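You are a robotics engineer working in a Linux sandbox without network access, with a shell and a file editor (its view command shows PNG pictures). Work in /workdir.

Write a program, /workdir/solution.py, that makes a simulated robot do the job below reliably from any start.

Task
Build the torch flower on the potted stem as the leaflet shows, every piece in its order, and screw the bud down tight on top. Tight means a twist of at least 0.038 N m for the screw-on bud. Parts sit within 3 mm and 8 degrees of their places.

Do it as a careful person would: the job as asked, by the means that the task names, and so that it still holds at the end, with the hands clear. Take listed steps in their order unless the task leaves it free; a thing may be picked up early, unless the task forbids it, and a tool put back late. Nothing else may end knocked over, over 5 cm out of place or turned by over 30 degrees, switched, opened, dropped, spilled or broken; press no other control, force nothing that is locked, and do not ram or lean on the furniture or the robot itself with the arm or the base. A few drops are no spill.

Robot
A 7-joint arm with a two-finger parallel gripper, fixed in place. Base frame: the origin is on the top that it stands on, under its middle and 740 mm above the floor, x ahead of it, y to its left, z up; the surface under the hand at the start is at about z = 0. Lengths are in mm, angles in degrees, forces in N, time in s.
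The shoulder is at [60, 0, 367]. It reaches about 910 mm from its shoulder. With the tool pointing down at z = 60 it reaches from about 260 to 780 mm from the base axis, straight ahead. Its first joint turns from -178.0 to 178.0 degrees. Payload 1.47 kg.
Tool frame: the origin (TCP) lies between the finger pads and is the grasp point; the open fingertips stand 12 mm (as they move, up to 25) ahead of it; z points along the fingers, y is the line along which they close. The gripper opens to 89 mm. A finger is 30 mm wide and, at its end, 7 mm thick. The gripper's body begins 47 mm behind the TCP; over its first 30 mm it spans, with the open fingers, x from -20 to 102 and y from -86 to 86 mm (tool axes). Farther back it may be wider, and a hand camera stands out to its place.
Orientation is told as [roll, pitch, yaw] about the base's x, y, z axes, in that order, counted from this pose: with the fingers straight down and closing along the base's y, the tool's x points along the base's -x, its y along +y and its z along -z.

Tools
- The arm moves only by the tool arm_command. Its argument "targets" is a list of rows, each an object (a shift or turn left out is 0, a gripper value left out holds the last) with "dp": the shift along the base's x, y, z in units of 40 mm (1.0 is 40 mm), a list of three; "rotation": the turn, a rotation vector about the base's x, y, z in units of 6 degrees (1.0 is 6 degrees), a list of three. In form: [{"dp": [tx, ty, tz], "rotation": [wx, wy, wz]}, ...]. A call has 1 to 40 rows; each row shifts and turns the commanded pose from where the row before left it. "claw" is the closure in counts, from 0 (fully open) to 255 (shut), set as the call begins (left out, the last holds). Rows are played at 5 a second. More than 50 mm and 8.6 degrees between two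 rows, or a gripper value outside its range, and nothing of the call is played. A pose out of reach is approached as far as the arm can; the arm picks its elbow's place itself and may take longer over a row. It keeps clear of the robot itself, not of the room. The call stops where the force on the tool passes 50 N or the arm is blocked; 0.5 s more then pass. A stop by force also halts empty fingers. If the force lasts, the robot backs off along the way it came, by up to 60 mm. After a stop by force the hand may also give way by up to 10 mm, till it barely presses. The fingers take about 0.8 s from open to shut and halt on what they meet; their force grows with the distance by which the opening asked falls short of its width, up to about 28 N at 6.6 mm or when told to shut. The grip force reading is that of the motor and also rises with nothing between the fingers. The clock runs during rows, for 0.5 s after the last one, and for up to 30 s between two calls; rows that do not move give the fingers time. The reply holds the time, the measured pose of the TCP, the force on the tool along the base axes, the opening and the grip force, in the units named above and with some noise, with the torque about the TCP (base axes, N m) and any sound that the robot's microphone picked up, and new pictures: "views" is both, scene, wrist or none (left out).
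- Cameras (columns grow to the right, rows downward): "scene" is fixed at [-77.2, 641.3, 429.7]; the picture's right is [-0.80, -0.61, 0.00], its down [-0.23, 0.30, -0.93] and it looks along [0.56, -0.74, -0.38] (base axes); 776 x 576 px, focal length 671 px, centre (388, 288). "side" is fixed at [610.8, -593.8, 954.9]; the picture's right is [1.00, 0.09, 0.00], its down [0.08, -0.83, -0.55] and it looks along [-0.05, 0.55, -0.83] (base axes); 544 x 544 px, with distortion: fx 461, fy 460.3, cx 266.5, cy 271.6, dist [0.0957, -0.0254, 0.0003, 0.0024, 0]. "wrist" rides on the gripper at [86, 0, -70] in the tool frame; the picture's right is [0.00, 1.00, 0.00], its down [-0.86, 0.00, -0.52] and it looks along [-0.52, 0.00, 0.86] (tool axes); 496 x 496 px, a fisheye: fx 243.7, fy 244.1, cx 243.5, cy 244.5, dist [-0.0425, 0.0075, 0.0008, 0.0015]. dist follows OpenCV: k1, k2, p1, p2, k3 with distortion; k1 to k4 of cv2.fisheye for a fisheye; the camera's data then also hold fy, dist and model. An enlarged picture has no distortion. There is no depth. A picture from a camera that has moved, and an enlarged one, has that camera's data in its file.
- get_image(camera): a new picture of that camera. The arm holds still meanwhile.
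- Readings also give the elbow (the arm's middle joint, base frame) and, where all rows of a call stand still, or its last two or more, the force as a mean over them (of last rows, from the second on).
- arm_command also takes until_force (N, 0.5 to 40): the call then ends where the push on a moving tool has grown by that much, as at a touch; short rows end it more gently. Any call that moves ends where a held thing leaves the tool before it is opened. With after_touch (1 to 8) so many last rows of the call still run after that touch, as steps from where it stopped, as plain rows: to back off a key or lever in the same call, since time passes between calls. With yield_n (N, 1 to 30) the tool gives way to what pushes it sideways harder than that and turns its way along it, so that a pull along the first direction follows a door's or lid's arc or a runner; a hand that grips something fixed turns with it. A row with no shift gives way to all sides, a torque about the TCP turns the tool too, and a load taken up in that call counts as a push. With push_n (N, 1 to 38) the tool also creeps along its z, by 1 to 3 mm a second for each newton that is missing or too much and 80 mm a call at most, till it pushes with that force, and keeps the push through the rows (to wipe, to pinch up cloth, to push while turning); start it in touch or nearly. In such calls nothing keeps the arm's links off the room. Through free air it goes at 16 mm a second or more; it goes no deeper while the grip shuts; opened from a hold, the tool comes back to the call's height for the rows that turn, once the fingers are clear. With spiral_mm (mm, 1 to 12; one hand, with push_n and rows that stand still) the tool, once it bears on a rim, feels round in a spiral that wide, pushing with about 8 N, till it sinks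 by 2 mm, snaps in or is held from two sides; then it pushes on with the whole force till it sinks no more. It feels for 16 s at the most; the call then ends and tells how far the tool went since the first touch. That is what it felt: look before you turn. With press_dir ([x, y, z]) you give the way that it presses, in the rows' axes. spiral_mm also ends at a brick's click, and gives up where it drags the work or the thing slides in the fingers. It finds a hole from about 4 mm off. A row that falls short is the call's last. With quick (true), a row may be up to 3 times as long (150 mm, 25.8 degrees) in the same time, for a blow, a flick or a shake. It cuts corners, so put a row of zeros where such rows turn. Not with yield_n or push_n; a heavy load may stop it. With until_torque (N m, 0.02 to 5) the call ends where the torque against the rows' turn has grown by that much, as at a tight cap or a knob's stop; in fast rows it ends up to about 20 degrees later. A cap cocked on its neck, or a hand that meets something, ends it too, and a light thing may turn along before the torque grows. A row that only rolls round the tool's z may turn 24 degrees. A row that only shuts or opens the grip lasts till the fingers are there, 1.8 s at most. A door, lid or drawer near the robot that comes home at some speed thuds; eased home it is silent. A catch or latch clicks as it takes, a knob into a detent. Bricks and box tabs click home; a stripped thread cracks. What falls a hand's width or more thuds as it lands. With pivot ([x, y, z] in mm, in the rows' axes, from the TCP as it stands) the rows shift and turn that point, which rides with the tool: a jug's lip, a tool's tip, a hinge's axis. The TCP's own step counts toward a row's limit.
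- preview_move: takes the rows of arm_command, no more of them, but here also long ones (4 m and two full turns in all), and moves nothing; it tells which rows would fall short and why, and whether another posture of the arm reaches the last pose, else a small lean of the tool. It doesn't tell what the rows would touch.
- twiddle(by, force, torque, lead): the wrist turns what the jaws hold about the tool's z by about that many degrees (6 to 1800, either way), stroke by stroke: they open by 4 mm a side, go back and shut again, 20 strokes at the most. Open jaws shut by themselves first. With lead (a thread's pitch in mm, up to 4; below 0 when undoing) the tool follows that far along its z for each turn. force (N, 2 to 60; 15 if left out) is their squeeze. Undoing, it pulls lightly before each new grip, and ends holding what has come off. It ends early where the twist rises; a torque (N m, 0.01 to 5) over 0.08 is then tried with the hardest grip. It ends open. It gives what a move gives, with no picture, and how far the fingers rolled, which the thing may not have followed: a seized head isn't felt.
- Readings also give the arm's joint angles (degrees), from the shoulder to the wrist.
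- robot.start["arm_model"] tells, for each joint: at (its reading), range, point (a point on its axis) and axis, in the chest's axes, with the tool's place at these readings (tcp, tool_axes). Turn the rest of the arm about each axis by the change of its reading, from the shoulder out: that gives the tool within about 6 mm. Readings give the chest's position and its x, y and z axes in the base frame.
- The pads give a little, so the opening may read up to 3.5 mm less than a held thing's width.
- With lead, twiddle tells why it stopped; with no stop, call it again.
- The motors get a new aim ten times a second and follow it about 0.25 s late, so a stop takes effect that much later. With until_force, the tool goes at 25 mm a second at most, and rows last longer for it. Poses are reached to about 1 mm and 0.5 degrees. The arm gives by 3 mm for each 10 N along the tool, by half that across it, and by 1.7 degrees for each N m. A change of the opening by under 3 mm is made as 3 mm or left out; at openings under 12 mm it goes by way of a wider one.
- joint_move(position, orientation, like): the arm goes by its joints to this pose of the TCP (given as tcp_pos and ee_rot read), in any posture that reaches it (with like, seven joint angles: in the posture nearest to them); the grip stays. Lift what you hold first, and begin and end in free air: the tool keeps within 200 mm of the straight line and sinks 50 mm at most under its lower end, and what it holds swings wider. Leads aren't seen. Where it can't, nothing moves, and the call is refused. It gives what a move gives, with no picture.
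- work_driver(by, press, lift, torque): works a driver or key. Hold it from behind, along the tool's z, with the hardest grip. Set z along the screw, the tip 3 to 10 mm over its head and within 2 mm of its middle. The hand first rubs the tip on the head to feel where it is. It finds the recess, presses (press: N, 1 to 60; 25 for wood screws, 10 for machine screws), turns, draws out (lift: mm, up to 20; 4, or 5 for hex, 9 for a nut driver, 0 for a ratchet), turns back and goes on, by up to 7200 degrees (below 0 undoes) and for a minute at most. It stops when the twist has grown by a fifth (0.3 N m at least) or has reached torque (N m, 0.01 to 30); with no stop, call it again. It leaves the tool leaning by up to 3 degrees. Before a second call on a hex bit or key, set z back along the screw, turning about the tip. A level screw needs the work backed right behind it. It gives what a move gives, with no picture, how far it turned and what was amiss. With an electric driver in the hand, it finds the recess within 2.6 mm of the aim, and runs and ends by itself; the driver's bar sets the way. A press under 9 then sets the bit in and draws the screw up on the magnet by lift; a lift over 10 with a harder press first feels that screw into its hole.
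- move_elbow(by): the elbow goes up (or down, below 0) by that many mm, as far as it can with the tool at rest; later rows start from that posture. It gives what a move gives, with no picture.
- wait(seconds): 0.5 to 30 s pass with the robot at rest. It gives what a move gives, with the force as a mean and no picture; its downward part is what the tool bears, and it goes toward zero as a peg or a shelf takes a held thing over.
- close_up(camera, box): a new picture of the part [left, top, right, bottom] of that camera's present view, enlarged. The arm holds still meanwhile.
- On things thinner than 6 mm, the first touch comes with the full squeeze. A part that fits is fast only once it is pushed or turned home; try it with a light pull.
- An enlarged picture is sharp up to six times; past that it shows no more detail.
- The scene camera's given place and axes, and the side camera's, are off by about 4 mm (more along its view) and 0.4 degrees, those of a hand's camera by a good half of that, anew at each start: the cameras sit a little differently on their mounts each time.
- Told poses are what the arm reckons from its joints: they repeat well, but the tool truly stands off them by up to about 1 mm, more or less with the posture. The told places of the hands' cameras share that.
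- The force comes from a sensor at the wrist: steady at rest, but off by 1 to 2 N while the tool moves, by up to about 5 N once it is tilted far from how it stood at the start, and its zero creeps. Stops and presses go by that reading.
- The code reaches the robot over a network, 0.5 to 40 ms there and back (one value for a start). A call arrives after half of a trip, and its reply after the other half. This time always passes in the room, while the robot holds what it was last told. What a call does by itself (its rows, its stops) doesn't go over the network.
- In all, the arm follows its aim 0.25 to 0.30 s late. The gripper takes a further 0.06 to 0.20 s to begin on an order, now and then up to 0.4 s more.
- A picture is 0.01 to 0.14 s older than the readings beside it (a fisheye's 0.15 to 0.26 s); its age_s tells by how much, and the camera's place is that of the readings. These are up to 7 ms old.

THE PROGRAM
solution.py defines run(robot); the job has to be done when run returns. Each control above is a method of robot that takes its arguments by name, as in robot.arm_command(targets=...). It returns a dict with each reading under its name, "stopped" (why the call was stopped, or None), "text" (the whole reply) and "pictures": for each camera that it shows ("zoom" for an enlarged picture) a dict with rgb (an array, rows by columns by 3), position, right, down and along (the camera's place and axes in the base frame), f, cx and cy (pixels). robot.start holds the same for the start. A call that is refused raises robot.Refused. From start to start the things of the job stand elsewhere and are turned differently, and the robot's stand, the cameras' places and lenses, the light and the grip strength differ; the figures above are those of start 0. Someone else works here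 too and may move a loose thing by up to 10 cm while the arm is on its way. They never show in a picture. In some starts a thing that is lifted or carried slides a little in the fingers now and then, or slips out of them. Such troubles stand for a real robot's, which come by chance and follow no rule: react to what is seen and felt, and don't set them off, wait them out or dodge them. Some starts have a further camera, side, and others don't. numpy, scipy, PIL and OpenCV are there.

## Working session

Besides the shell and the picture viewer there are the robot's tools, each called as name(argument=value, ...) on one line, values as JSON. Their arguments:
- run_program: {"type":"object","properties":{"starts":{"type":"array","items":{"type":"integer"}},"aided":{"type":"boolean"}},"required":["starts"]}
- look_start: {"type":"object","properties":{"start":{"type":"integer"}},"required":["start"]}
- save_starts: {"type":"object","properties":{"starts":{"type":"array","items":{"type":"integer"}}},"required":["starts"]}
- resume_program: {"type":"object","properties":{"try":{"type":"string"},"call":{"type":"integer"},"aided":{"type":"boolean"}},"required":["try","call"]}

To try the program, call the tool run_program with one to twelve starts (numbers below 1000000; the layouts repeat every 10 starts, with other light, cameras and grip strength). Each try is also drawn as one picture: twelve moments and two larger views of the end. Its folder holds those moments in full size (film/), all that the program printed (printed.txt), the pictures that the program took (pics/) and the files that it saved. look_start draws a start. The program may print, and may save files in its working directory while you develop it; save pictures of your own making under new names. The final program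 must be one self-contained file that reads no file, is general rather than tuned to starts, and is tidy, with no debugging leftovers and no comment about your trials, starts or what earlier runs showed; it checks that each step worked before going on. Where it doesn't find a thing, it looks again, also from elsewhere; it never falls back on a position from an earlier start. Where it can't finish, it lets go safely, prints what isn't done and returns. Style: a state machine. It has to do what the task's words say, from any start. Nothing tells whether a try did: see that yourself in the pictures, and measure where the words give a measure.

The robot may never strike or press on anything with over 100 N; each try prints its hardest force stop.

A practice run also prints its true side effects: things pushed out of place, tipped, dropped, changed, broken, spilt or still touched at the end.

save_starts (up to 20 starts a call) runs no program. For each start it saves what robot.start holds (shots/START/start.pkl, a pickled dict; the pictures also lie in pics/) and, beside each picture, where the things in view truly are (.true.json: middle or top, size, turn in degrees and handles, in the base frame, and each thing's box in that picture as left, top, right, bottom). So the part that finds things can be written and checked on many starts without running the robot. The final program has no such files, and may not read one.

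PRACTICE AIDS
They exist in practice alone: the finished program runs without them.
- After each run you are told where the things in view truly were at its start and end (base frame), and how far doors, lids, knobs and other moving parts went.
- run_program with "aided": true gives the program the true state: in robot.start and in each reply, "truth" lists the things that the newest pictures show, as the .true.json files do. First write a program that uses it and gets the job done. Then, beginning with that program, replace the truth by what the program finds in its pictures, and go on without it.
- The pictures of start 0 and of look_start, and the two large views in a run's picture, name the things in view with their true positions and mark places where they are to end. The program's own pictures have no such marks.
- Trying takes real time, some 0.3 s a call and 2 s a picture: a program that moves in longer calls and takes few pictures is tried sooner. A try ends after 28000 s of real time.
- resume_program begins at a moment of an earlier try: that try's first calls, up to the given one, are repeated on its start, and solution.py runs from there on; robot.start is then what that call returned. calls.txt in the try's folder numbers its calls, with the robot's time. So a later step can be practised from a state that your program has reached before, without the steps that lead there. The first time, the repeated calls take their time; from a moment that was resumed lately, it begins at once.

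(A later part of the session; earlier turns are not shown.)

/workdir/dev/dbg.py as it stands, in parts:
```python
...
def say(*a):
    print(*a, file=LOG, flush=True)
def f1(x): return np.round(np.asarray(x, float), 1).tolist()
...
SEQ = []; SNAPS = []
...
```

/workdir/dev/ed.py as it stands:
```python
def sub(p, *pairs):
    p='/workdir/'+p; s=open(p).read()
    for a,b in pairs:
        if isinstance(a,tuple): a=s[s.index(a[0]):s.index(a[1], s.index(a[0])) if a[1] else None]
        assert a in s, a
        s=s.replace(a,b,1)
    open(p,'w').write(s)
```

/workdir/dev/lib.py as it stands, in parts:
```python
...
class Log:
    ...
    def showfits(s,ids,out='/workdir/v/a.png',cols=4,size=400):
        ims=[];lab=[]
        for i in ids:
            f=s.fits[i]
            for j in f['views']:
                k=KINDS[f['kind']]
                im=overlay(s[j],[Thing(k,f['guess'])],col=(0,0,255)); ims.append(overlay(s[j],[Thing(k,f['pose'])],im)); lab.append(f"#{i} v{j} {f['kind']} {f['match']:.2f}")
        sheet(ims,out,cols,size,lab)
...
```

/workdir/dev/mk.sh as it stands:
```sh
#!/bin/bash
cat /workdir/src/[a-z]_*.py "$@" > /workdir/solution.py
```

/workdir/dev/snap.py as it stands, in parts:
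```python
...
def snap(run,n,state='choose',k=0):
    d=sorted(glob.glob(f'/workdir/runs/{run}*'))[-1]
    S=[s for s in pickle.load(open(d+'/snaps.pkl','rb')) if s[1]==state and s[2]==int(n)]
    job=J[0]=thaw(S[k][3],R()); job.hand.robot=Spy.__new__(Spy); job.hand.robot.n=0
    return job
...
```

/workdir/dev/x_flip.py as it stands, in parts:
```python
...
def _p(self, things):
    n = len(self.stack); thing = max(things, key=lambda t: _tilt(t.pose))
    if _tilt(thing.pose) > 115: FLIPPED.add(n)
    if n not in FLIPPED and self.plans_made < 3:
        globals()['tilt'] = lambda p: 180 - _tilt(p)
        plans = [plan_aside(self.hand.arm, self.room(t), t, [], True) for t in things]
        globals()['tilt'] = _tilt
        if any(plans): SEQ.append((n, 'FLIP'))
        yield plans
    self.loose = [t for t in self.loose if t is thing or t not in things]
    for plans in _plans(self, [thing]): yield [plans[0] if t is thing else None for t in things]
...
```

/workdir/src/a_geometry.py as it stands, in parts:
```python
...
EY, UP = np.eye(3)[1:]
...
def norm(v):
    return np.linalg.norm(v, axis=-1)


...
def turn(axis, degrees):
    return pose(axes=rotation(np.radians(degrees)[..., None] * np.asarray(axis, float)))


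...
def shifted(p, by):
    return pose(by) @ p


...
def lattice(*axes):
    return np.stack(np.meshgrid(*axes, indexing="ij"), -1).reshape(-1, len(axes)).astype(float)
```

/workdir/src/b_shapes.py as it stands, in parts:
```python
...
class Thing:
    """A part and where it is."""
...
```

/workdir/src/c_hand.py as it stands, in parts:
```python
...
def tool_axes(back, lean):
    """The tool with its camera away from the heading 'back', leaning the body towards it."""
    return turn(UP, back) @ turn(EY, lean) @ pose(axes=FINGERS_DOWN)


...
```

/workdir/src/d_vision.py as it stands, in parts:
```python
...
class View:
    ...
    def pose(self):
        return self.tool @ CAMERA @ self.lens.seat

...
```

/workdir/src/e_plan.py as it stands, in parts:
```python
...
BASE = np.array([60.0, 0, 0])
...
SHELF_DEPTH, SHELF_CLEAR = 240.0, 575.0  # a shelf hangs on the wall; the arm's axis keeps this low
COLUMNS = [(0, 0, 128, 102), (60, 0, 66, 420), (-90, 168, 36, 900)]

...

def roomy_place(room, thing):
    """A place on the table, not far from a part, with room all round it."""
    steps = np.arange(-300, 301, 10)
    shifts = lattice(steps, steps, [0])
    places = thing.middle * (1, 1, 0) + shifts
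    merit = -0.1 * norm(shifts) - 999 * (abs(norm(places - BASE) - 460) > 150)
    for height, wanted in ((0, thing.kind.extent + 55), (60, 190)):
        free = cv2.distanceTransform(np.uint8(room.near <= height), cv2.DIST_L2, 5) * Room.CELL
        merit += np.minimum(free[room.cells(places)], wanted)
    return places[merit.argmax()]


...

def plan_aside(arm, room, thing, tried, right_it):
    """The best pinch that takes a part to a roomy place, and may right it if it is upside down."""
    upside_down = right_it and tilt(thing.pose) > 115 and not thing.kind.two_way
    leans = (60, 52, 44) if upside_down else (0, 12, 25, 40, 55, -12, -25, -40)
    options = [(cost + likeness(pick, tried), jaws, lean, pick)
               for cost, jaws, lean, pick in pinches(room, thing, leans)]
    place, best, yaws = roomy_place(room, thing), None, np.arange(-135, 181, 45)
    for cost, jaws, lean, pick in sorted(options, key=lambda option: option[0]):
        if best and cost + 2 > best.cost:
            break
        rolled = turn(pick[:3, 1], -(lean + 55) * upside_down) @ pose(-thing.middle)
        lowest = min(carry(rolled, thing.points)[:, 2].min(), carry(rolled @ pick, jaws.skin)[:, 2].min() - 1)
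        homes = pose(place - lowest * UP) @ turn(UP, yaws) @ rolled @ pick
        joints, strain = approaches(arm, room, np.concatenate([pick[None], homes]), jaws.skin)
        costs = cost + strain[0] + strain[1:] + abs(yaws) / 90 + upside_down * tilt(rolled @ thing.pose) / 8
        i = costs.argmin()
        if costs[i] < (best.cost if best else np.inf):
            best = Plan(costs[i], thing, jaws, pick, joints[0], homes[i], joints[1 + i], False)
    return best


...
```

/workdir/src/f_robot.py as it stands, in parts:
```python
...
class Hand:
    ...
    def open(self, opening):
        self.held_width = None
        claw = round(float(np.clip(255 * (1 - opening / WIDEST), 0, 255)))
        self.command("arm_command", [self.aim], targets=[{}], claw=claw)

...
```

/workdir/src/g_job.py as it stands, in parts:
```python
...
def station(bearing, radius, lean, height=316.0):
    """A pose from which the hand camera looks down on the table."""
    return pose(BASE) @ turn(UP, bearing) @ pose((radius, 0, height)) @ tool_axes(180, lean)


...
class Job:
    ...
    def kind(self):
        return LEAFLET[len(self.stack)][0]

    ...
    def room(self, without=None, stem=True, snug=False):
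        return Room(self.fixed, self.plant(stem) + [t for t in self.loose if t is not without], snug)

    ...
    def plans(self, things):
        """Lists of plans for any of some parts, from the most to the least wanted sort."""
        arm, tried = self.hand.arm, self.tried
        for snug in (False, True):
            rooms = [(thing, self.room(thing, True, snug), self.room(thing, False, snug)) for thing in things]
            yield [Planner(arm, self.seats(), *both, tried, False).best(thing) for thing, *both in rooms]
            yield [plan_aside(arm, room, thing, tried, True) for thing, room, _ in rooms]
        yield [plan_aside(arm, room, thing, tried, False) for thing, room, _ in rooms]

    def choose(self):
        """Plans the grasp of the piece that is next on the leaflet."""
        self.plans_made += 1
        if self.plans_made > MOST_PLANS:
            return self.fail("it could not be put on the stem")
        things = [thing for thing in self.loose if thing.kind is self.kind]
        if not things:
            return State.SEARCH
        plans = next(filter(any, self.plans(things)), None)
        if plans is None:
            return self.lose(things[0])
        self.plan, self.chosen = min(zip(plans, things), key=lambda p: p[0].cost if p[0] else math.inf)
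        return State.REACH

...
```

View /workdir/runs/039_start92/film.png

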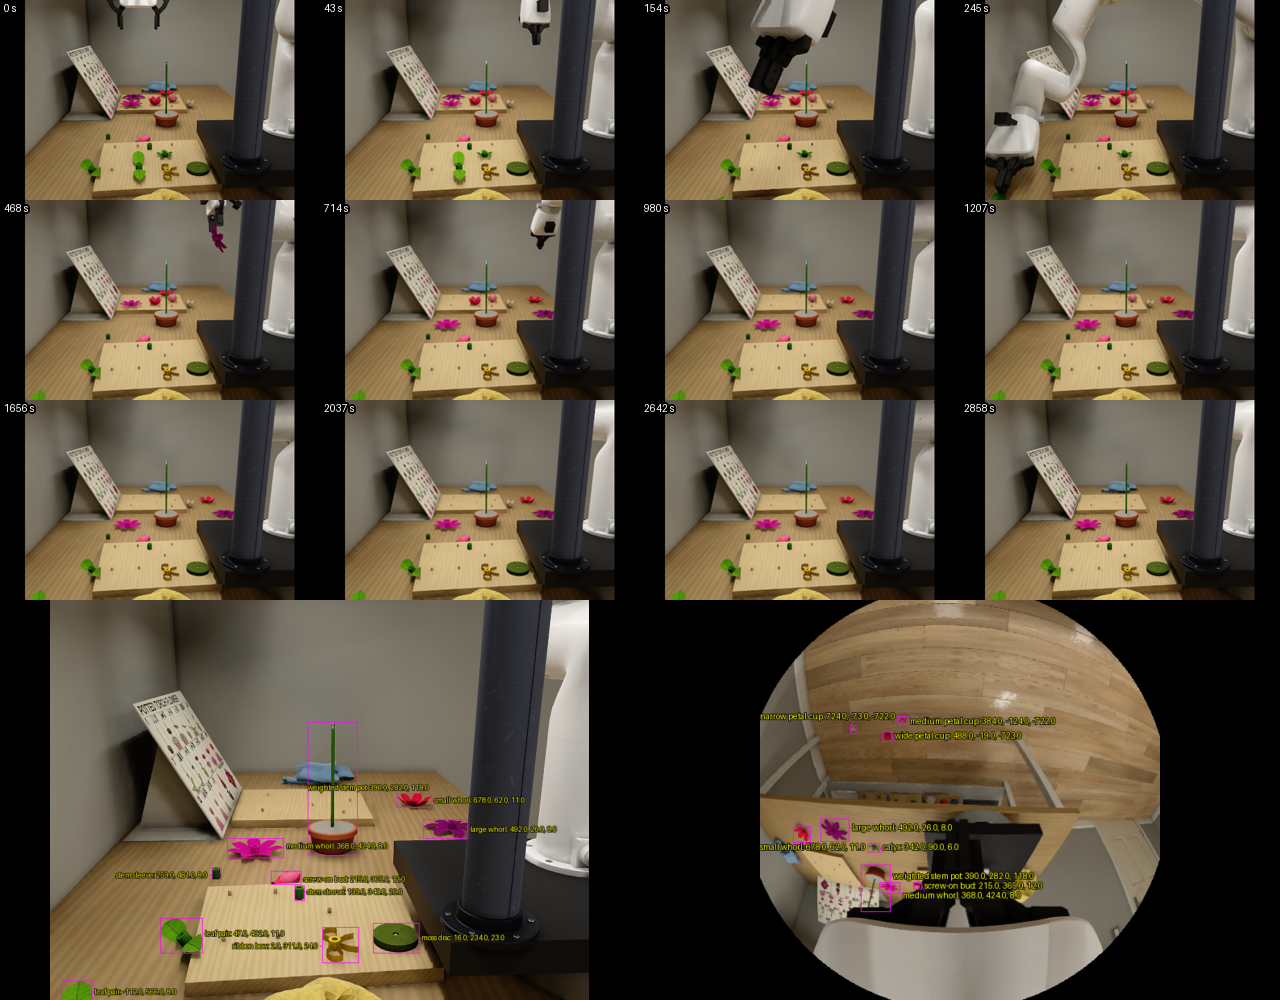

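```bash
cd /workdir && cat > /tmp/e.py <<'E'
exec(open('dev/ed.py').read())
sub('src/e_plan.py',
('''def roomy_place(room, thing):
    """A place on the table, not far from a part, with room all round it."""
    steps = np.arange(-300, 301, 10)
    shifts = lattice(steps, steps, [0])
    places = thing.middle * (1, 1, 0) + shifts
    merit = -0.1 * norm(shifts) - 999 * (abs(norm(places - BASE) - 460) > 150)
    for height, wanted in ((0, thing.kind.extent + 55), (60, 190)):
''','''def roomy_place(room, kind, around):
    """A place near a point and well within the table's edge, with room all round a part."""
    steps = np.arange(-350, 351, 10)
    shifts = lattice(steps, steps, [0])
    places = around + shifts
    merit = -0.15 * norm(shifts) - 999 * (abs(norm(places - BASE) - 460) > 150)
    merit -= 3 * np.maximum(room.wall - places @ room.to_wall - SAFE_DEPTH, 0)
    for height, wanted in ((0, kind.extent + 55), (60, 190)):
'''),
('''def plan_aside(arm, room, thing, tried, right_it):
    """The best pinch that takes a part to a roomy place, and may right it if it is upside down."""
''','''def plan_aside(arm, room, thing, place, tried, right_it):
    """The best pinch that takes a part to a place, and may right it if it is upside down."""
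'''),
("    place, best, yaws = roomy_place(room, thing), None, np.arange(-135, 181, 45)\n","    best, yaws = None, np.arange(-135, 181, 45)\n"),
("COLUMNS = [","SAFE_DEPTH = 580.0  # up to this far from the wall, a part does not roll off the table\nCOLUMNS = ["))
sub('src/g_job.py',
('''            yield [plan_aside(arm, room, thing, tried, True) for thing, room, _ in rooms]
        yield [plan_aside(arm, room, thing, tried, False) for thing, room, _ in rooms]
''','''            place = roomy_place(rooms[0][1], self.kind, self.pot[:3, 3])
            yield [plan_aside(arm, room, thing, place, tried, True) for thing, room, _ in rooms]
        yield [plan_aside(arm, room, thing, place, tried, False) for thing, room, _ in rooms]
'''),
("    return pose(BASE) @ turn(UP, bearing) @ pose((radius, 0, height)) @ tool_axes(180, lean)\n",
 "    swung = pose(BASE) @ turn(UP, np.clip(bearing, -108, 108))\n    return swung @ pose((radius, 0, height)) @ tool_axes(180, lean)\n"),
('"it could not be put on the stem"','"it was not found, or could not be put on the stem"'))
sub('dev/x_flip.py',("self.room(t), t, [], True)","self.room(t), t, roomy_place(self.room(t), t.kind, self.pot[:3, 3]), [], True)"))
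E
python /tmp/e.py; cat > dev/t53.py <<'E'
exec(open('/workdir/dev/snap.py').read())
for r in sys.argv[1:]:
    out=[]
    for n in (2,7,10):
        job=snap(r,n); t=[t for t in job.loose if t.kind is job.kind][0]; room=job.room(t); p=roomy_place(room,t.kind,job.pot[:3,3]); out.append(f"{f1(p[:2]-job.pot[:2,3])} d{room.wall-p@room.to_wall:.0f}")
    print(r,f'wall {room.wall:.0f} at {np.degrees(np.arctan2(*room.to_wall[1::-1])):.0f} potdepth {room.wall-job.pot[:3,3]@room.to_wall:.0f}',*out)
E
python dev/t53.py 034_start80 034_start81 034_start82 034_start83 035_start84 035_start85 033_start86 033_start87 035_start88 033_start89
cat > dev/x_pot.py <<'E'

# fault injection: the believed place of the pot jumps, as if it had been moved
JUMPS = {(3, 'carry'): (50, -60), (6, 'reach'): (8, 6), (9, 'carry'): (-70, 40), (11, 'inspect'): (30, 50), (13, 'carry'): (20, -25), (13, 'screw'): (-45, 30)}
def _jump(name):
    inner = getattr(Job, name)
    def outer(self):
        j = JUMPS.pop((len(self.stack), name), None)
        if j:
            say('  JUMP', j); SEQ.append((len(self.stack), 'JUMP')); j = np.array([*j, 0.0]); self.pot = shifted(self.pot, j)
            if self.on_stem: self.on_stem = Thing(self.on_stem.kind, shifted(self.on_stem.pose, j))
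            if self.plan and self.plan.to_stem: self.plan.home = shifted(self.plan.home, j)
        return inner(self)
    setattr(Job, name, outer)
for _n in ('carry', 'reach', 'inspect', 'screw'): _jump(_n)
E
bash dev/mk.sh dev/dbg.py dev/x_pot.py
```

```text
034_start80 wall 682 at 54 potdepth 434 [90.0, 140.0] d267 [100.0, 170.0] d237 [90.0, 190.0] d227
034_start81 wall 682 at 54 potdepth 472 [130.0, 110.0] d307 [150.0, 240.0] d190 [120.0, 240.0] d208
034_start82 wall 680 at 90 potdepth 399 [30.0, -180.0] d579 [-90.0, 200.0] d199 [-120.0, 220.0] d179
034_start83 wall 688 at 6 potdepth 453 [170.0, 30.0] d281 [200.0, 40.0] d250 [210.0, 70.0] d237
035_start84 wall 678 at 94 potdepth 359 [-30.0, -220.0] d577 [-50.0, -220.0] d575 [-50.0, -220.0] d575
035_start85 wall 691 at 100 potdepth 498 [-30.0, 160.0] d335 [-20.0, 180.0] d317 [-50.0, 180.0] d312
033_start86 wall 677 at 6 potdepth 368 [-210.0, -40.0] d580 [200.0, 100.0] d159 [160.0, 320.0] d175
033_start87 wall 681 at 52 potdepth 454 [80.0, 270.0] d192 [70.0, 270.0] d198 [50.0, 260.0] d218
035_start88 wall 680 at 90 potdepth 398 [-60.0, -180.0] d578 [200.0, -180.0] d578 [200.0, -180.0] d578
033_start89 wall 691 at -92 potdepth 335 [30.0, 220.0] d555 [50.0, 240.0] d576 [80.0, 240.0] d578
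```

run_program(starts=[84,87], aided=true)

```text
start 84: the program ran to its end; ended at 734 s after 604 calls; force stops 0; side effects: none; picture: runs/040_start84/film.png
truly, at the start (base frame, mm): weighted stem pot middle [393.0, 348.0, 118.0], turned 89.0 degrees; moss disc middle [46.0, 238.0, 23.0], turned 0.0 degrees; ribbon bow middle [209.0, 182.0, 15.0], turned 61.0 degrees; leaf pair middle [129.0, 497.0, 11.0], turned -147.0 degrees; stem sleeve middle [256.0, 472.0, 8.0], turned 85.0 degrees; leaf pair middle [-30.0, 438.0, 11.0], turned 108.0 degrees; stem sleeve middle [210.0, 316.0, 26.0], turned -58.0 degrees; calyx middle [128.0, 308.0, 24.0], turned 0.0 degrees; large whorl middle [726.0, 418.0, 26.0], turned 0.0 degrees; medium whorl middle [536.0, 424.0, 26.0], turned 91.0 degrees; small whorl middle [735.0, 285.0, 29.0], turned 0.0 degrees; wide petal cup middle [642.0, 319.0, 35.0], turned -179.0 degrees; medium petal cup middle [582.0, 240.0, 35.0], turned 25.0 degrees; narrow petal cup middle [670.0, 166.0, 17.0], turned 175.0 degrees; screw-on bud middle [253.0, 284.0, 13.0], turned 51.0 degrees; greenery board middle [105.0, 338.0, 13.0], turned 0.0 degrees
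truly, at the end (base frame, mm): weighted stem pot middle [397.0, 353.0, 118.0], turned 89.0 degrees; moss disc middle [397.0, 352.0, 47.0], turned -65.0 degrees; ribbon bow middle [395.0, 352.0, 57.0], turned 108.0 degrees; leaf pair middle [397.0, 352.0, 71.0], turned -70.0 degrees; stem sleeve middle [397.0, 352.0, 85.0], turned -162.0 degrees; leaf pair middle [396.0, 352.0, 101.0], turned 18.0 degrees; stem sleeve middle [396.0, 352.0, 115.0], turned 153.0 degrees; calyx middle [410.0, 358.0, 117.0], turned -111.0 degrees; large whorl middle [726.0, 418.0, 26.0], turned 0.0 degrees; medium whorl middle [536.0, 424.0, 26.0], turned 91.0 degrees; small whorl middle [735.0, 285.0, 29.0], turned 0.0 degrees; wide petal cup middle [642.0, 319.0, 35.0], turned -179.0 degrees; medium petal cup middle [582.0, 240.0, 35.0], turned 25.0 degrees; narrow petal cup middle [670.0, 166.0, 17.0], turned 175.0 degrees; screw-on bud middle [254.0, 288.0, 12.0], turned 63.0 degrees; greenery board middle [105.0, 338.0, 13.0], turned 0.0 degrees
Not done: calyx, large whorl, medium whorl, small whorl, wide petal cup, medium petal cup, narrow petal cup, screw-on bud. Stopped at the calyx: it does not sit right on the stem.
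0:survey choose reach pick carry thread release inspect; 3:choose reach pick search choose reach pick JUMP carry set_down survey choose reach pick carry thread release inspect; 6:choose JUMP reach pick carry thread release inspect adjust inspect adjust inspect adjust inspect adjust inspect give_up finish

start 87: the program ran to its end; ended at 1201 s after 1131 calls; force stops 0; side effects: none; picture: runs/040_start87/film.png
truly, at the start (base frame, mm): weighted stem pot middle [502.0, -104.0, 118.0], turned -128.0 degrees; moss disc middle [191.0, 83.0, 23.0], turned -29.0 degrees; ribbon bow middle [332.0, 288.0, 10.0], turned -29.0 degrees; leaf pair middle [309.0, 252.0, 26.0], turned -29.0 degrees; stem sleeve middle [198.0, 175.0, 26.0], turned -3.0 degrees; leaf pair middle [277.0, 195.0, 26.0], turned -29.0 degrees; stem sleeve middle [180.0, 206.0, 8.0], turned 131.0 degrees; calyx middle [339.0, -5.0, 24.0], turned 128.0 degrees; large whorl middle [804.0, -223.0, 26.0], turned -44.0 degrees; medium whorl middle [706.0, -123.0, 26.0], turned -44.0 degrees; small whorl middle [697.0, -378.0, 29.0], turned 32.0 degrees; wide petal cup middle [597.0, -166.0, 35.0], turned -40.0 degrees; medium petal cup middle [534.0, -262.0, 35.0], turned 171.0 degrees; narrow petal cup middle [593.0, -406.0, 17.0], turned -44.0 degrees; screw-on bud middle [455.0, 99.0, 12.0], turned -146.0 degrees; greenery board middle [292.0, 141.0, 13.0], turned -29.0 degrees
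truly, at the end (base frame, mm): weighted stem pot middle [502.0, -104.0, 118.0], turned -128.0 degrees; moss disc middle [502.0, -105.0, 46.0], turned -83.0 degrees; ribbon bow middle [501.0, -106.0, 57.0], turned 158.0 degrees; leaf pair middle [503.0, -104.0, 71.0], turned -24.0 degrees; stem sleeve middle [503.0, -105.0, 85.0], turned -58.0 degrees; leaf pair middle [502.0, -104.0, 101.0], turned 68.0 degrees; stem sleeve middle [503.0, -104.0, 114.0], turned 138.0 degrees; calyx middle [503.0, -102.0, 128.0], turned 86.0 degrees; large whorl middle [499.0, -105.0, 142.0], turned -174.0 degrees; medium whorl middle [505.0, -104.0, 157.0], turned 6.0 degrees; small whorl middle [694.0, -376.0, 29.0], turned 34.0 degrees; wide petal cup middle [597.0, -166.0, 35.0], turned -40.0 degrees; medium petal cup middle [534.0, -262.0, 35.0], turned 171.0 degrees; narrow petal cup middle [593.0, -406.0, 17.0], turned -44.0 degrees; screw-on bud middle [455.0, 99.0, 12.0], turned -146.0 degrees
Not done: small whorl, wide petal cup, medium petal cup, narrow petal cup, screw-on bud. Stopped at the small whorl: the pot or a part was not found.
0:survey choose reach pick carry thread release inspect; 3:choose reach pick JUMP carry set_down survey choose reach pick carry thread release inspect; 5:choose reach pick search choose reach pick carry thread release inspect; 6:choose JUMP reach pick carry set_down survey choose reach pick carry thread release inspect; 9:choose reach pick JUMP carry set_down survey survey survey survey survey survey survey survey give_up finish
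```

```bash
cd /workdir && cat dev/moved.py | head -20; python dev/moved.py 2>&1 | tail -30 | cut -c1-160; awk '/JUMP \(8/{p=1} p&&!/^   c/{print; n++} n>24{exit}' runs/040_start84/log.txt | cut -c1-170; awk '/JUMP \(-70/{p=1} p&&!/^   c/&&!/REFUSED/{print; n++} n>24{exit}' runs/040_start87/log.txt | cut -c1-170
```

```text
# things whose true place jumps between two sightings while not being handled
import pickle,glob,sys,numpy as np
for d in sorted(sum([glob.glob(f'/workdir/runs/{a}*/log.pkl') for a in sys.argv[1:]],[])):
    D=pickle.load(open(d,'rb')); last={}; out=[]
    for i,v in enumerate(D['views']):
        T=v['truth'] or []
        for u in T:
            n=u['name']
            if n in('leaf pair','stem sleeve'): continue
            if n in last:
                p=last[n]; s=np.hypot(*(np.array(u['centre'][:2])-p['centre'][:2]))
                if s>12 and abs(u['centre'][2]-p['centre'][2])<25 and (u['centre'][2]<40 or 'pot' in n): out.append(f"v{i} {v['state']} {n} {s:.0f}mm dz{u['centre'][2]-p['centre'][2]:.0f} yaw{(u['yaw']-p['yaw']+180)%360-180:.0f} tilt{p['tilt']}>{u['tilt']}")
            last[n]=u
    print(d.split('/')[-2],out)
  JUMP (8, 6)
REACH 6 calyx real 330s
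  fit#206 calyx 0.97 moved [-0.1, -0.5, -0.1] 0.3deg err[-2.7, -1.2, -0.8] tilt 0.3/0 yawerr 1.4
PICK 6 calyx real 333s
CARRY 6 calyx real 335s
  fit#207 calyx 1.00 moved [0.0, 0.0, -0.0] 4.6deg err[1.0, 1.9, -1.1] tilt 0.6/1 yawerr 0.9
  fit#208 stem 0.52 moved [-1.2, -0.2, -0.0] 0.0deg err[6.8, 4.5]
  fit#209 stem 0.65 moved [-1.9, -3.0, -0.0] 0.0deg err[6.2, 1.8]
THREAD 6 calyx real 344s
     off [0.4, 0.0, -0.3] 0.1deg base [0.5, 0.1, 261.7] aimbase [-0.0, 0.0] tilt 0.1
     off [0.3, 0.1, -0.5] 0.1deg base [-0.1, 0.1, 241.5] aimbase [-0.5, -0.1] tilt 0.1
     off [0.6, 0.2, -0.0] 0.1deg base [0.2, 0.2, 235.2] aimbase [-0.5, -0.1] tilt 0.1
     off [0.2, -0.2, -0.4] 0.1deg base [-0.2, -0.2, 241.6] aimbase [-0.5, -0.1] tilt 0.1
  fit#210 calyx 1.00 moved [-0.0, -0.0, 0.1] 0.5deg err[0.7, 1.9, -0.8] tilt 0.5/1 yawerr 0.5
     off [-0.0, 0.6, 0.1] 0.1deg base [-0.5, 0.2, 242.1] aimbase [-0.5, -0.5] tilt 0.1
     off [0.3, 0.8, -0.0] 0.1deg base [-0.2, 0.4, 235.8] aimbase [-0.5, -0.5] tilt 0.1
     off [-0.1, 0.7, 0.3] 0.1deg base [-0.6, 0.3, 242.3] aimbase [-0.5, -0.5] tilt 0.1
  fit#211 calyx 0.99 moved [-0.1, -0.0, 0.1] 0.6deg err[0.7, 1.9, -0.8] tilt 0.5/1 yawerr 0.5
     off [-0.2, 0.1, -0.2] 0.1deg base [0.8, -0.7, 241.8] aimbase [1.0, -0.9] tilt 0.1
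     off [0.1, 0.1, -0.0] 0.1deg base [1.1, -0.7, 235.7] aimbase [1.0, -0.9] tilt 0.1
     off [0.1, -0.0, -0.1] 0.1deg base [1.1, -0.8, 241.9] aimbase [1.0, -0.9] tilt 0.1
  fit#212 calyx 0.99 moved [-0.0, -0.0, 0.1] 0.3deg err[0.9, 2.0, -1.3] tilt 0.2/1 yawerr 0.5
     off [-0.2, 0.3, -0.6] 0.2deg base [-0.5, -0.5, 241.4] aimbase [-0.3, -0.9] tilt 0.2
     off [0.3, 0.5, 0.0] 0.1deg base [-0.0, -0.3, 235.4] aimbase [-0.3, -0.9] tilt 0.1
     off [0.2, 0.2, 0.2] 0.1deg base [-0.1, -0.6, 242.2] aimbase [-0.3, -0.9] tilt 0.1
  JUMP (-70, 40)
CARRY 9 small whorl real 465s
  fit#296 small whorl 0.96 moved [1.0, 1.2, 0.1] 3.8deg err[0.2, 0.2, -0.7] tilt 2.5/3 yawerr 0.8
  fit#297 stem 0.20 moved [0.5, 0.4, -0.0] 0.0deg err[-69.0, 39.6]
  fit#298 stem 0.43 moved [2.5, 4.5, -0.0] 0.0deg err[-66.9, 43.8]
SET_DOWN 9 small whorl real 472s
SURVEY 9 small whorl real 479s
  fit#299 pot 0.12 moved [-0.6, 9.1, 0.0] 0.0deg err[-70.0, 48.3]
  fit#300 pot 0.05 moved [-0.5, 0.1, -0.0] 0.0deg err[-490.5, 4.1]
  fit#301 pot 0.02 moved [-0.1, 0.1, 0.0] 0.0deg err[-810.1, -895.9]
  fit#302 pot 0.05 moved [-1.8, -0.7, 0.0] 0.0deg err[-847.8, 499.3]
  fit#303 pot 0.05 moved [0.0, 0.8, -0.0] 0.0deg err[-842.0, 552.8]
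  lens [-0.4, 1.4, 4.4] [0.03, -0.01] pot [432.6, -64.7]
SURVEY 9 small whorl real 512s
  fit#304 pot 0.13 moved [-5.6, 3.7, 0.0] 0.0deg err[-75.0, 42.9]
  fit#305 pot 0.06 moved [1.4, 0.6, -0.0] 0.0deg err[-480.6, -3.4]
  fit#306 pot 0.05 moved [2.1, 0.7, -0.0] 0.0deg err[-843.9, 500.7]
  fit#307 pot 0.04 moved [-1.0, 1.8, 0.0] 0.0deg err[-851.0, 553.8]
  fit#308 pot 0.04 moved [-0.6, 0.7, 0.0] 0.0deg err[-834.6, -223.3]
  lens [-0.4, 1.4, 4.4] [0.03, -0.01] pot [432.6, -64.7]
SURVEY 9 small whorl real 547s
  fit#309 pot 0.11 moved [-6.8, 0.9, 0.0] 0.0deg err[-76.2, 40.1]
  fit#310 pot 0.06 moved [1.0, -0.2, -0.0] 0.0deg err[-481.0, -4.2]
  fit#311 pot 0.04 moved [-1.9, 0.0, 0.0] 0.0deg err[-863.9, 496.0]
  fit#312 pot 0.05 moved [-0.8, 0.2, -0.0] 0.0deg err[-866.8, 548.2]
```

```bash
cd /workdir && python dev/moved.py 02 03 2>&1 | grep -v "\[\]" | grep -v "^03[789]" | cut -c1-200 | tail -24; python - <<'E'
exec(open('/workdir/dev/lib.py').read())
L=Log('040_start84'); L.showfits([209],'/workdir/v/b.png'); L=Log('040_start87'); L.showfits([298],'/workdir/v/c.png')
a,b=cv2.imread('/workdir/v/b.png'),cv2.imread('/workdir/v/c.png'); cv2.imwrite('/workdir/v/a.png',np.hstack([a[:,:800],b[:,:800]]))
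E
awk '/^PICK 3/{p=1} p{print; n++} n>6{exit}' runs/040_start84/log.txt | cut -c1-200;  awk '/^PICK 5/{p=1} p{print; n++} n>6{exit}' runs/040_start87/log.txt | cut -c1-200
```

```text
027_start40 ['v1 search screw-on bud 259mm dz0 yaw-42 tilt88>88']
029_start65 ['v136 search calyx 191mm dz-18 yaw106 tilt0>0', 'v217 search small whorl 24mm dz1 yaw24 tilt0>1']
030_start60 ['v168 search screw-on bud 294mm dz0 yaw-46 tilt88>88']
031_start76 ['v234 search screw-on bud 197mm dz0 yaw-17 tilt88>88']
031_start78 ['v156 search medium petal cup 36mm dz0 yaw-47 tilt0>0']
033_start86 ['v173 search screw-on bud 206mm dz0 yaw-16 tilt88>88']
033_start87 ['v176 reach medium petal cup 58mm dz0 yaw0 tilt0>0']
034_start80 ['v178 search screw-on bud 296mm dz0 yaw46 tilt88>88']
034_start81 ['v156 search small whorl 13mm dz4 yaw-12 tilt0>29']
PICK 3 stem sleeve real 170s
   c230 257s arm_c {'targets': 1} [235.2, 495.7, 66.5] F [0.3, -0.3, 0.3] T 0.0 w 22.4 [83, 52, -1, 87, -30, 70, 147]
   c231 261s arm_c {'targets': 15, 'until_force': 4.0} [254.7, 475.0, 30.0] F [0.1, -0.1, 0.7] T 0.0 w 22.4 [82, 54, -3, 91, -31, 64, 148]
   c232 262s arm_c {'targets': 1, 'claw': 255} [254.7, 475.0, 29.9] F [0.3, 0.1, 0.6] T -0.03 w 0.0 [82, 54, -3, 91, -31, 64, 148]
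   c233 263s arm_c {'targets': 1, 'claw': 190} [254.7, 475.0, 29.9] F [0.2, -0.1, 0.8] T -0.01 w 22.7 [82, 54, -3, 91, -31, 64, 148]
   c234 264s arm_c {'targets': 4} [235.3, 494.8, 65.9] F [0.4, 0.0, 0.3] T -0.04 w 22.7 [83, 52, -2, 88, -29, 69, 147]
SEARCH 3 stem sleeve real 172s
PICK 5 stem sleeve real 291s
   c405 501s arm_c {'targets': 1} [194.6, 198.6, 70.6] F [0.5, -0.6, 0.0] T -0.02 w 22.8 [36, 11, 5, 159, 46, 35, 13]
   c406 503s arm_c {'targets': 15, 'until_force': 4.0} [182.8, 202.4, 47.7] F [0.3, -1.0, 1.2] T -0.02 w 22.8 [37, 17, 8, 158, 53, 30, 8] ! stopped in row 8: the force on the tool changed by as much a
   c407 503s arm_c {'targets': 1, 'claw': 190} [182.8, 202.4, 47.7] F [0.1, -1.1, 0.9] T -0.02 w 22.8 [37, 17, 8, 158, 53, 30, 8]
   c408 505s arm_c {'targets': 4} [203.0, 195.1, 87.0] F [0.3, -0.7, 0.1] T -0.04 w 22.8 [36, 7, 3, 159, 41, 38, 16]
SEARCH 5 stem sleeve real 293s
   c409 506s arm_c {'targets': 1, 'claw': 255} [203.4, 195.4, 87.0] F [0.3, -0.6, 0.3] T -0.02 w 0.0 [36, 7, 3, 159, 41, 38, 16]
```

View /workdir/v/a.png

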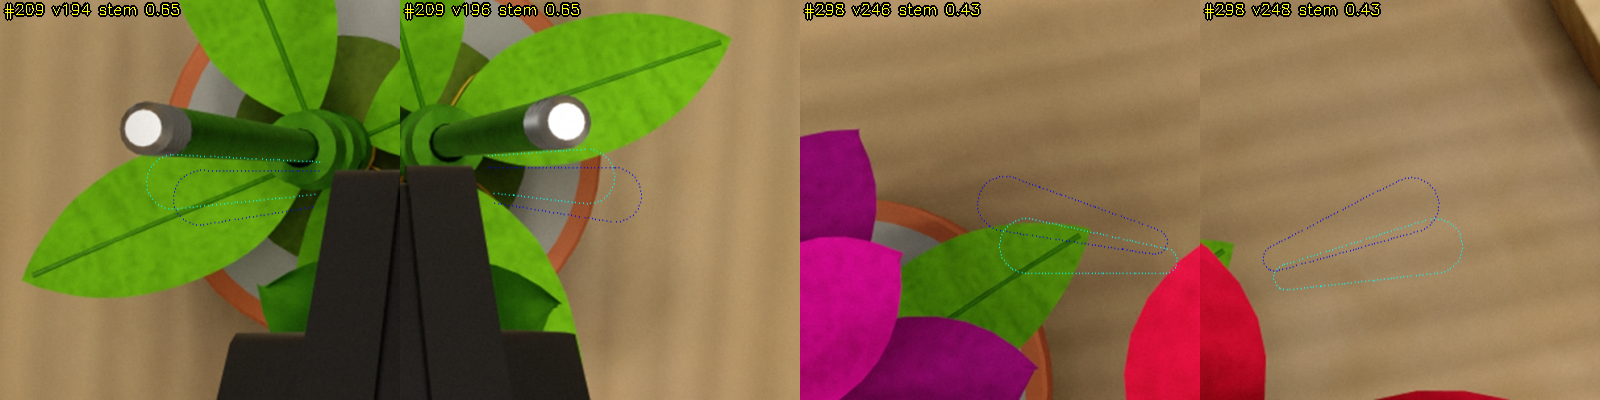

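```bash
cd /workdir && cat runs/03[0-5]*/log.txt runs/029*/log.txt | awk '/^[A-Z]/{st=$1} st=="CARRY"&&/fit#[0-9]+ stem [01]/{print $3}' | sort -n | awk '{a[NR]=$1} END{print NR; for(i=1;i<=24;i++)printf "%s ",a[i]; print "... median",a[int(NR/2)]}'; grep -E "fit#[0-9]+ stem 0\.[0-7]" runs/03[0-5]*/log.txt runs/029*/log.txt | cut -c6-110 | head -20; awk '/^CHOOSE 3/{p=1} p&&!/^   c/{print; n++} n>11{exit}' runs/040_start84/log.txt | cut -c1-170;  awk '/^CHOOSE 5/{p=1} p&&!/^   c/{print; n++} n>11{exit}' runs/040_start87/log.txt | cut -c1-170
```

```text
264
0.00 0.00 0.00 0.62 0.68 0.73 0.73 0.74 0.74 0.75 0.75 0.76 0.76 0.76 0.77 0.77 0.77 0.77 0.77 0.77 0.78 0.79 0.79 0.79 ... median 0.89
030_start60/log.txt:  fit#150 stem 0.79 moved [-0.1, 0.1, 0.0] 0.0deg err[-1.8, 0.5]
030_start69/log.txt:  fit#151 stem 0.74 moved [-0.9, 1.8, -0.2] 0.0deg err[-1.7, 0.0]
030_start69/log.txt:  fit#236 stem 0.77 moved [-0.1, 0.7, -0.2] 0.0deg err[-0.8, -1.3]
031_start76/log.txt:  fit#280 stem 0.62 moved [-1.1, -0.8, 0.2] 0.0deg err[-0.6, 0.3]
031_start76/log.txt:  fit#342 stem 0.73 moved [-0.1, -0.4, -0.1] 0.0deg err[0.2, 0.6]
031_start76/log.txt:  fit#349 stem 0.78 moved [0.2, 0.4, -0.1] 0.0deg err[0.5, 1.0]
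031_start76/log.txt:  fit#353 stem 0.77 moved [-0.2, 0.1, -0.2] 0.0deg err[0.3, 1.1]
031_start77/log.txt:  fit#279 stem 0.00 moved [0.0, 0.0, 0.0] 0.0deg err[-3.1, -3.7]
031_start77/log.txt:  fit#291 stem 0.00 moved [0.0, 0.0, 0.0] 0.0deg err[0.6, 0.6]
031_start77/log.txt:  fit#320 stem 0.00 moved [0.0, 0.0, 0.0] 0.0deg err[0.5, 0.1]
031_start78/log.txt:  fit#257 stem 0.73 moved [-0.8, -0.6, -0.0] 0.0deg err[-0.9, -1.2]
033_start86/log.txt:  fit#194 stem 0.77 moved [0.2, -0.1, -0.2] 0.0deg err[0.2, -0.4]
033_start87/log.txt:  fit#276 stem 0.76 moved [-0.0, 0.3, -0.2] 0.0deg err[0.0, 0.2]
033_start89/log.txt:  fit#114 stem 0.77 moved [0.0, -0.5, -0.0] 0.0deg err[0.7, -0.4]
033_start89/log.txt:  fit#174 stem 0.79 moved [0.7, -0.0, -0.3] 0.0deg err[0.8, -0.0]
034_start80/log.txt:  fit#209 stem 0.79 moved [0.2, -0.1, -0.2] 0.0deg err[-1.2, 0.2]
034_start81/log.txt:  fit#311 stem 0.75 moved [0.1, -0.2, -0.2] 0.0deg err[-0.2, -0.1]
034_start82/log.txt:  fit#227 stem 0.77 moved [0.4, -0.1, -0.2] 0.0deg err[-0.4, -0.7]
034_start82/log.txt:  fit#232 stem 0.75 moved [0.4, 0.1, -0.3] 0.0deg err[0.0, -0.6]
034_start82/log.txt:  fit#233 stem 0.76 moved [0.4, 0.1, -0.3] 0.0deg err[0.1, -0.6]
CHOOSE 3 stem sleeve real 164s
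  plan cost 5.9 lean 38 wtilt 38 contact 9.7 drop 22 brush 0.0 width 13.7 pick [252.9, 474.5, 30.9]
REACH 3 stem sleeve real 167s
  fit#178 stem sleeve 0.95 moved [1.3, 0.8, -0.1] 0.5deg err[-28.7, -31.0, -2.0] tilt 0.5/0 
PICK 3 stem sleeve real 170s
SEARCH 3 stem sleeve real 172s
  found stem sleeve 0.96 [302.6, 519.3, 7.1] err[-0.4, -0.7, -0.9] tilt 0.1/0  0.3s
CHOOSE 3 stem sleeve real 181s
  plan cost 5.8 lean 62 wtilt 62 contact 9.8 drop 0 brush 0.0 width 13.7 pick [289.3, 523.4, 26.9]
REACH 3 stem sleeve real 183s
  fit#180 stem sleeve 0.99 moved [0.2, -1.1, -0.1] 0.9deg err[-0.2, -1.8, -1.1] tilt 0.9/0 
PICK 3 stem sleeve real 186s
CHOOSE 5 stem sleeve real 283s
  plan cost 11.7 lean -28 wtilt 30 contact 6.4 drop 52 brush 0.0 width 13.7 pick [177.1, 205.2, 31.0]
REACH 5 stem sleeve real 288s
  fit#241 stem sleeve 0.41 moved [-3.2, 1.3, 0.4] 0.6deg err[-2.4, 0.2, -0.5] tilt 2.0/0 
PICK 5 stem sleeve real 291s
SEARCH 5 stem sleeve real 293s
  found stem sleeve 0.86 [180.4, 205.7, 7.2] err[0.4, -0.3, -0.8] tilt 0.2/0  0.3s
CHOOSE 5 stem sleeve real 299s
  plan cost 25.2 lean -28 wtilt 28 contact 2.2 drop 43 brush 0.0 width 13.7 pick [180.3, 205.8, 39.0]
REACH 5 stem sleeve real 301s
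  fit#249 stem sleeve 0.42 moved [-2.3, 0.5, 0.2] 0.1deg err[-2.0, 0.1, -0.6] tilt 0.1/0 
PICK 5 stem sleeve real 303s
```

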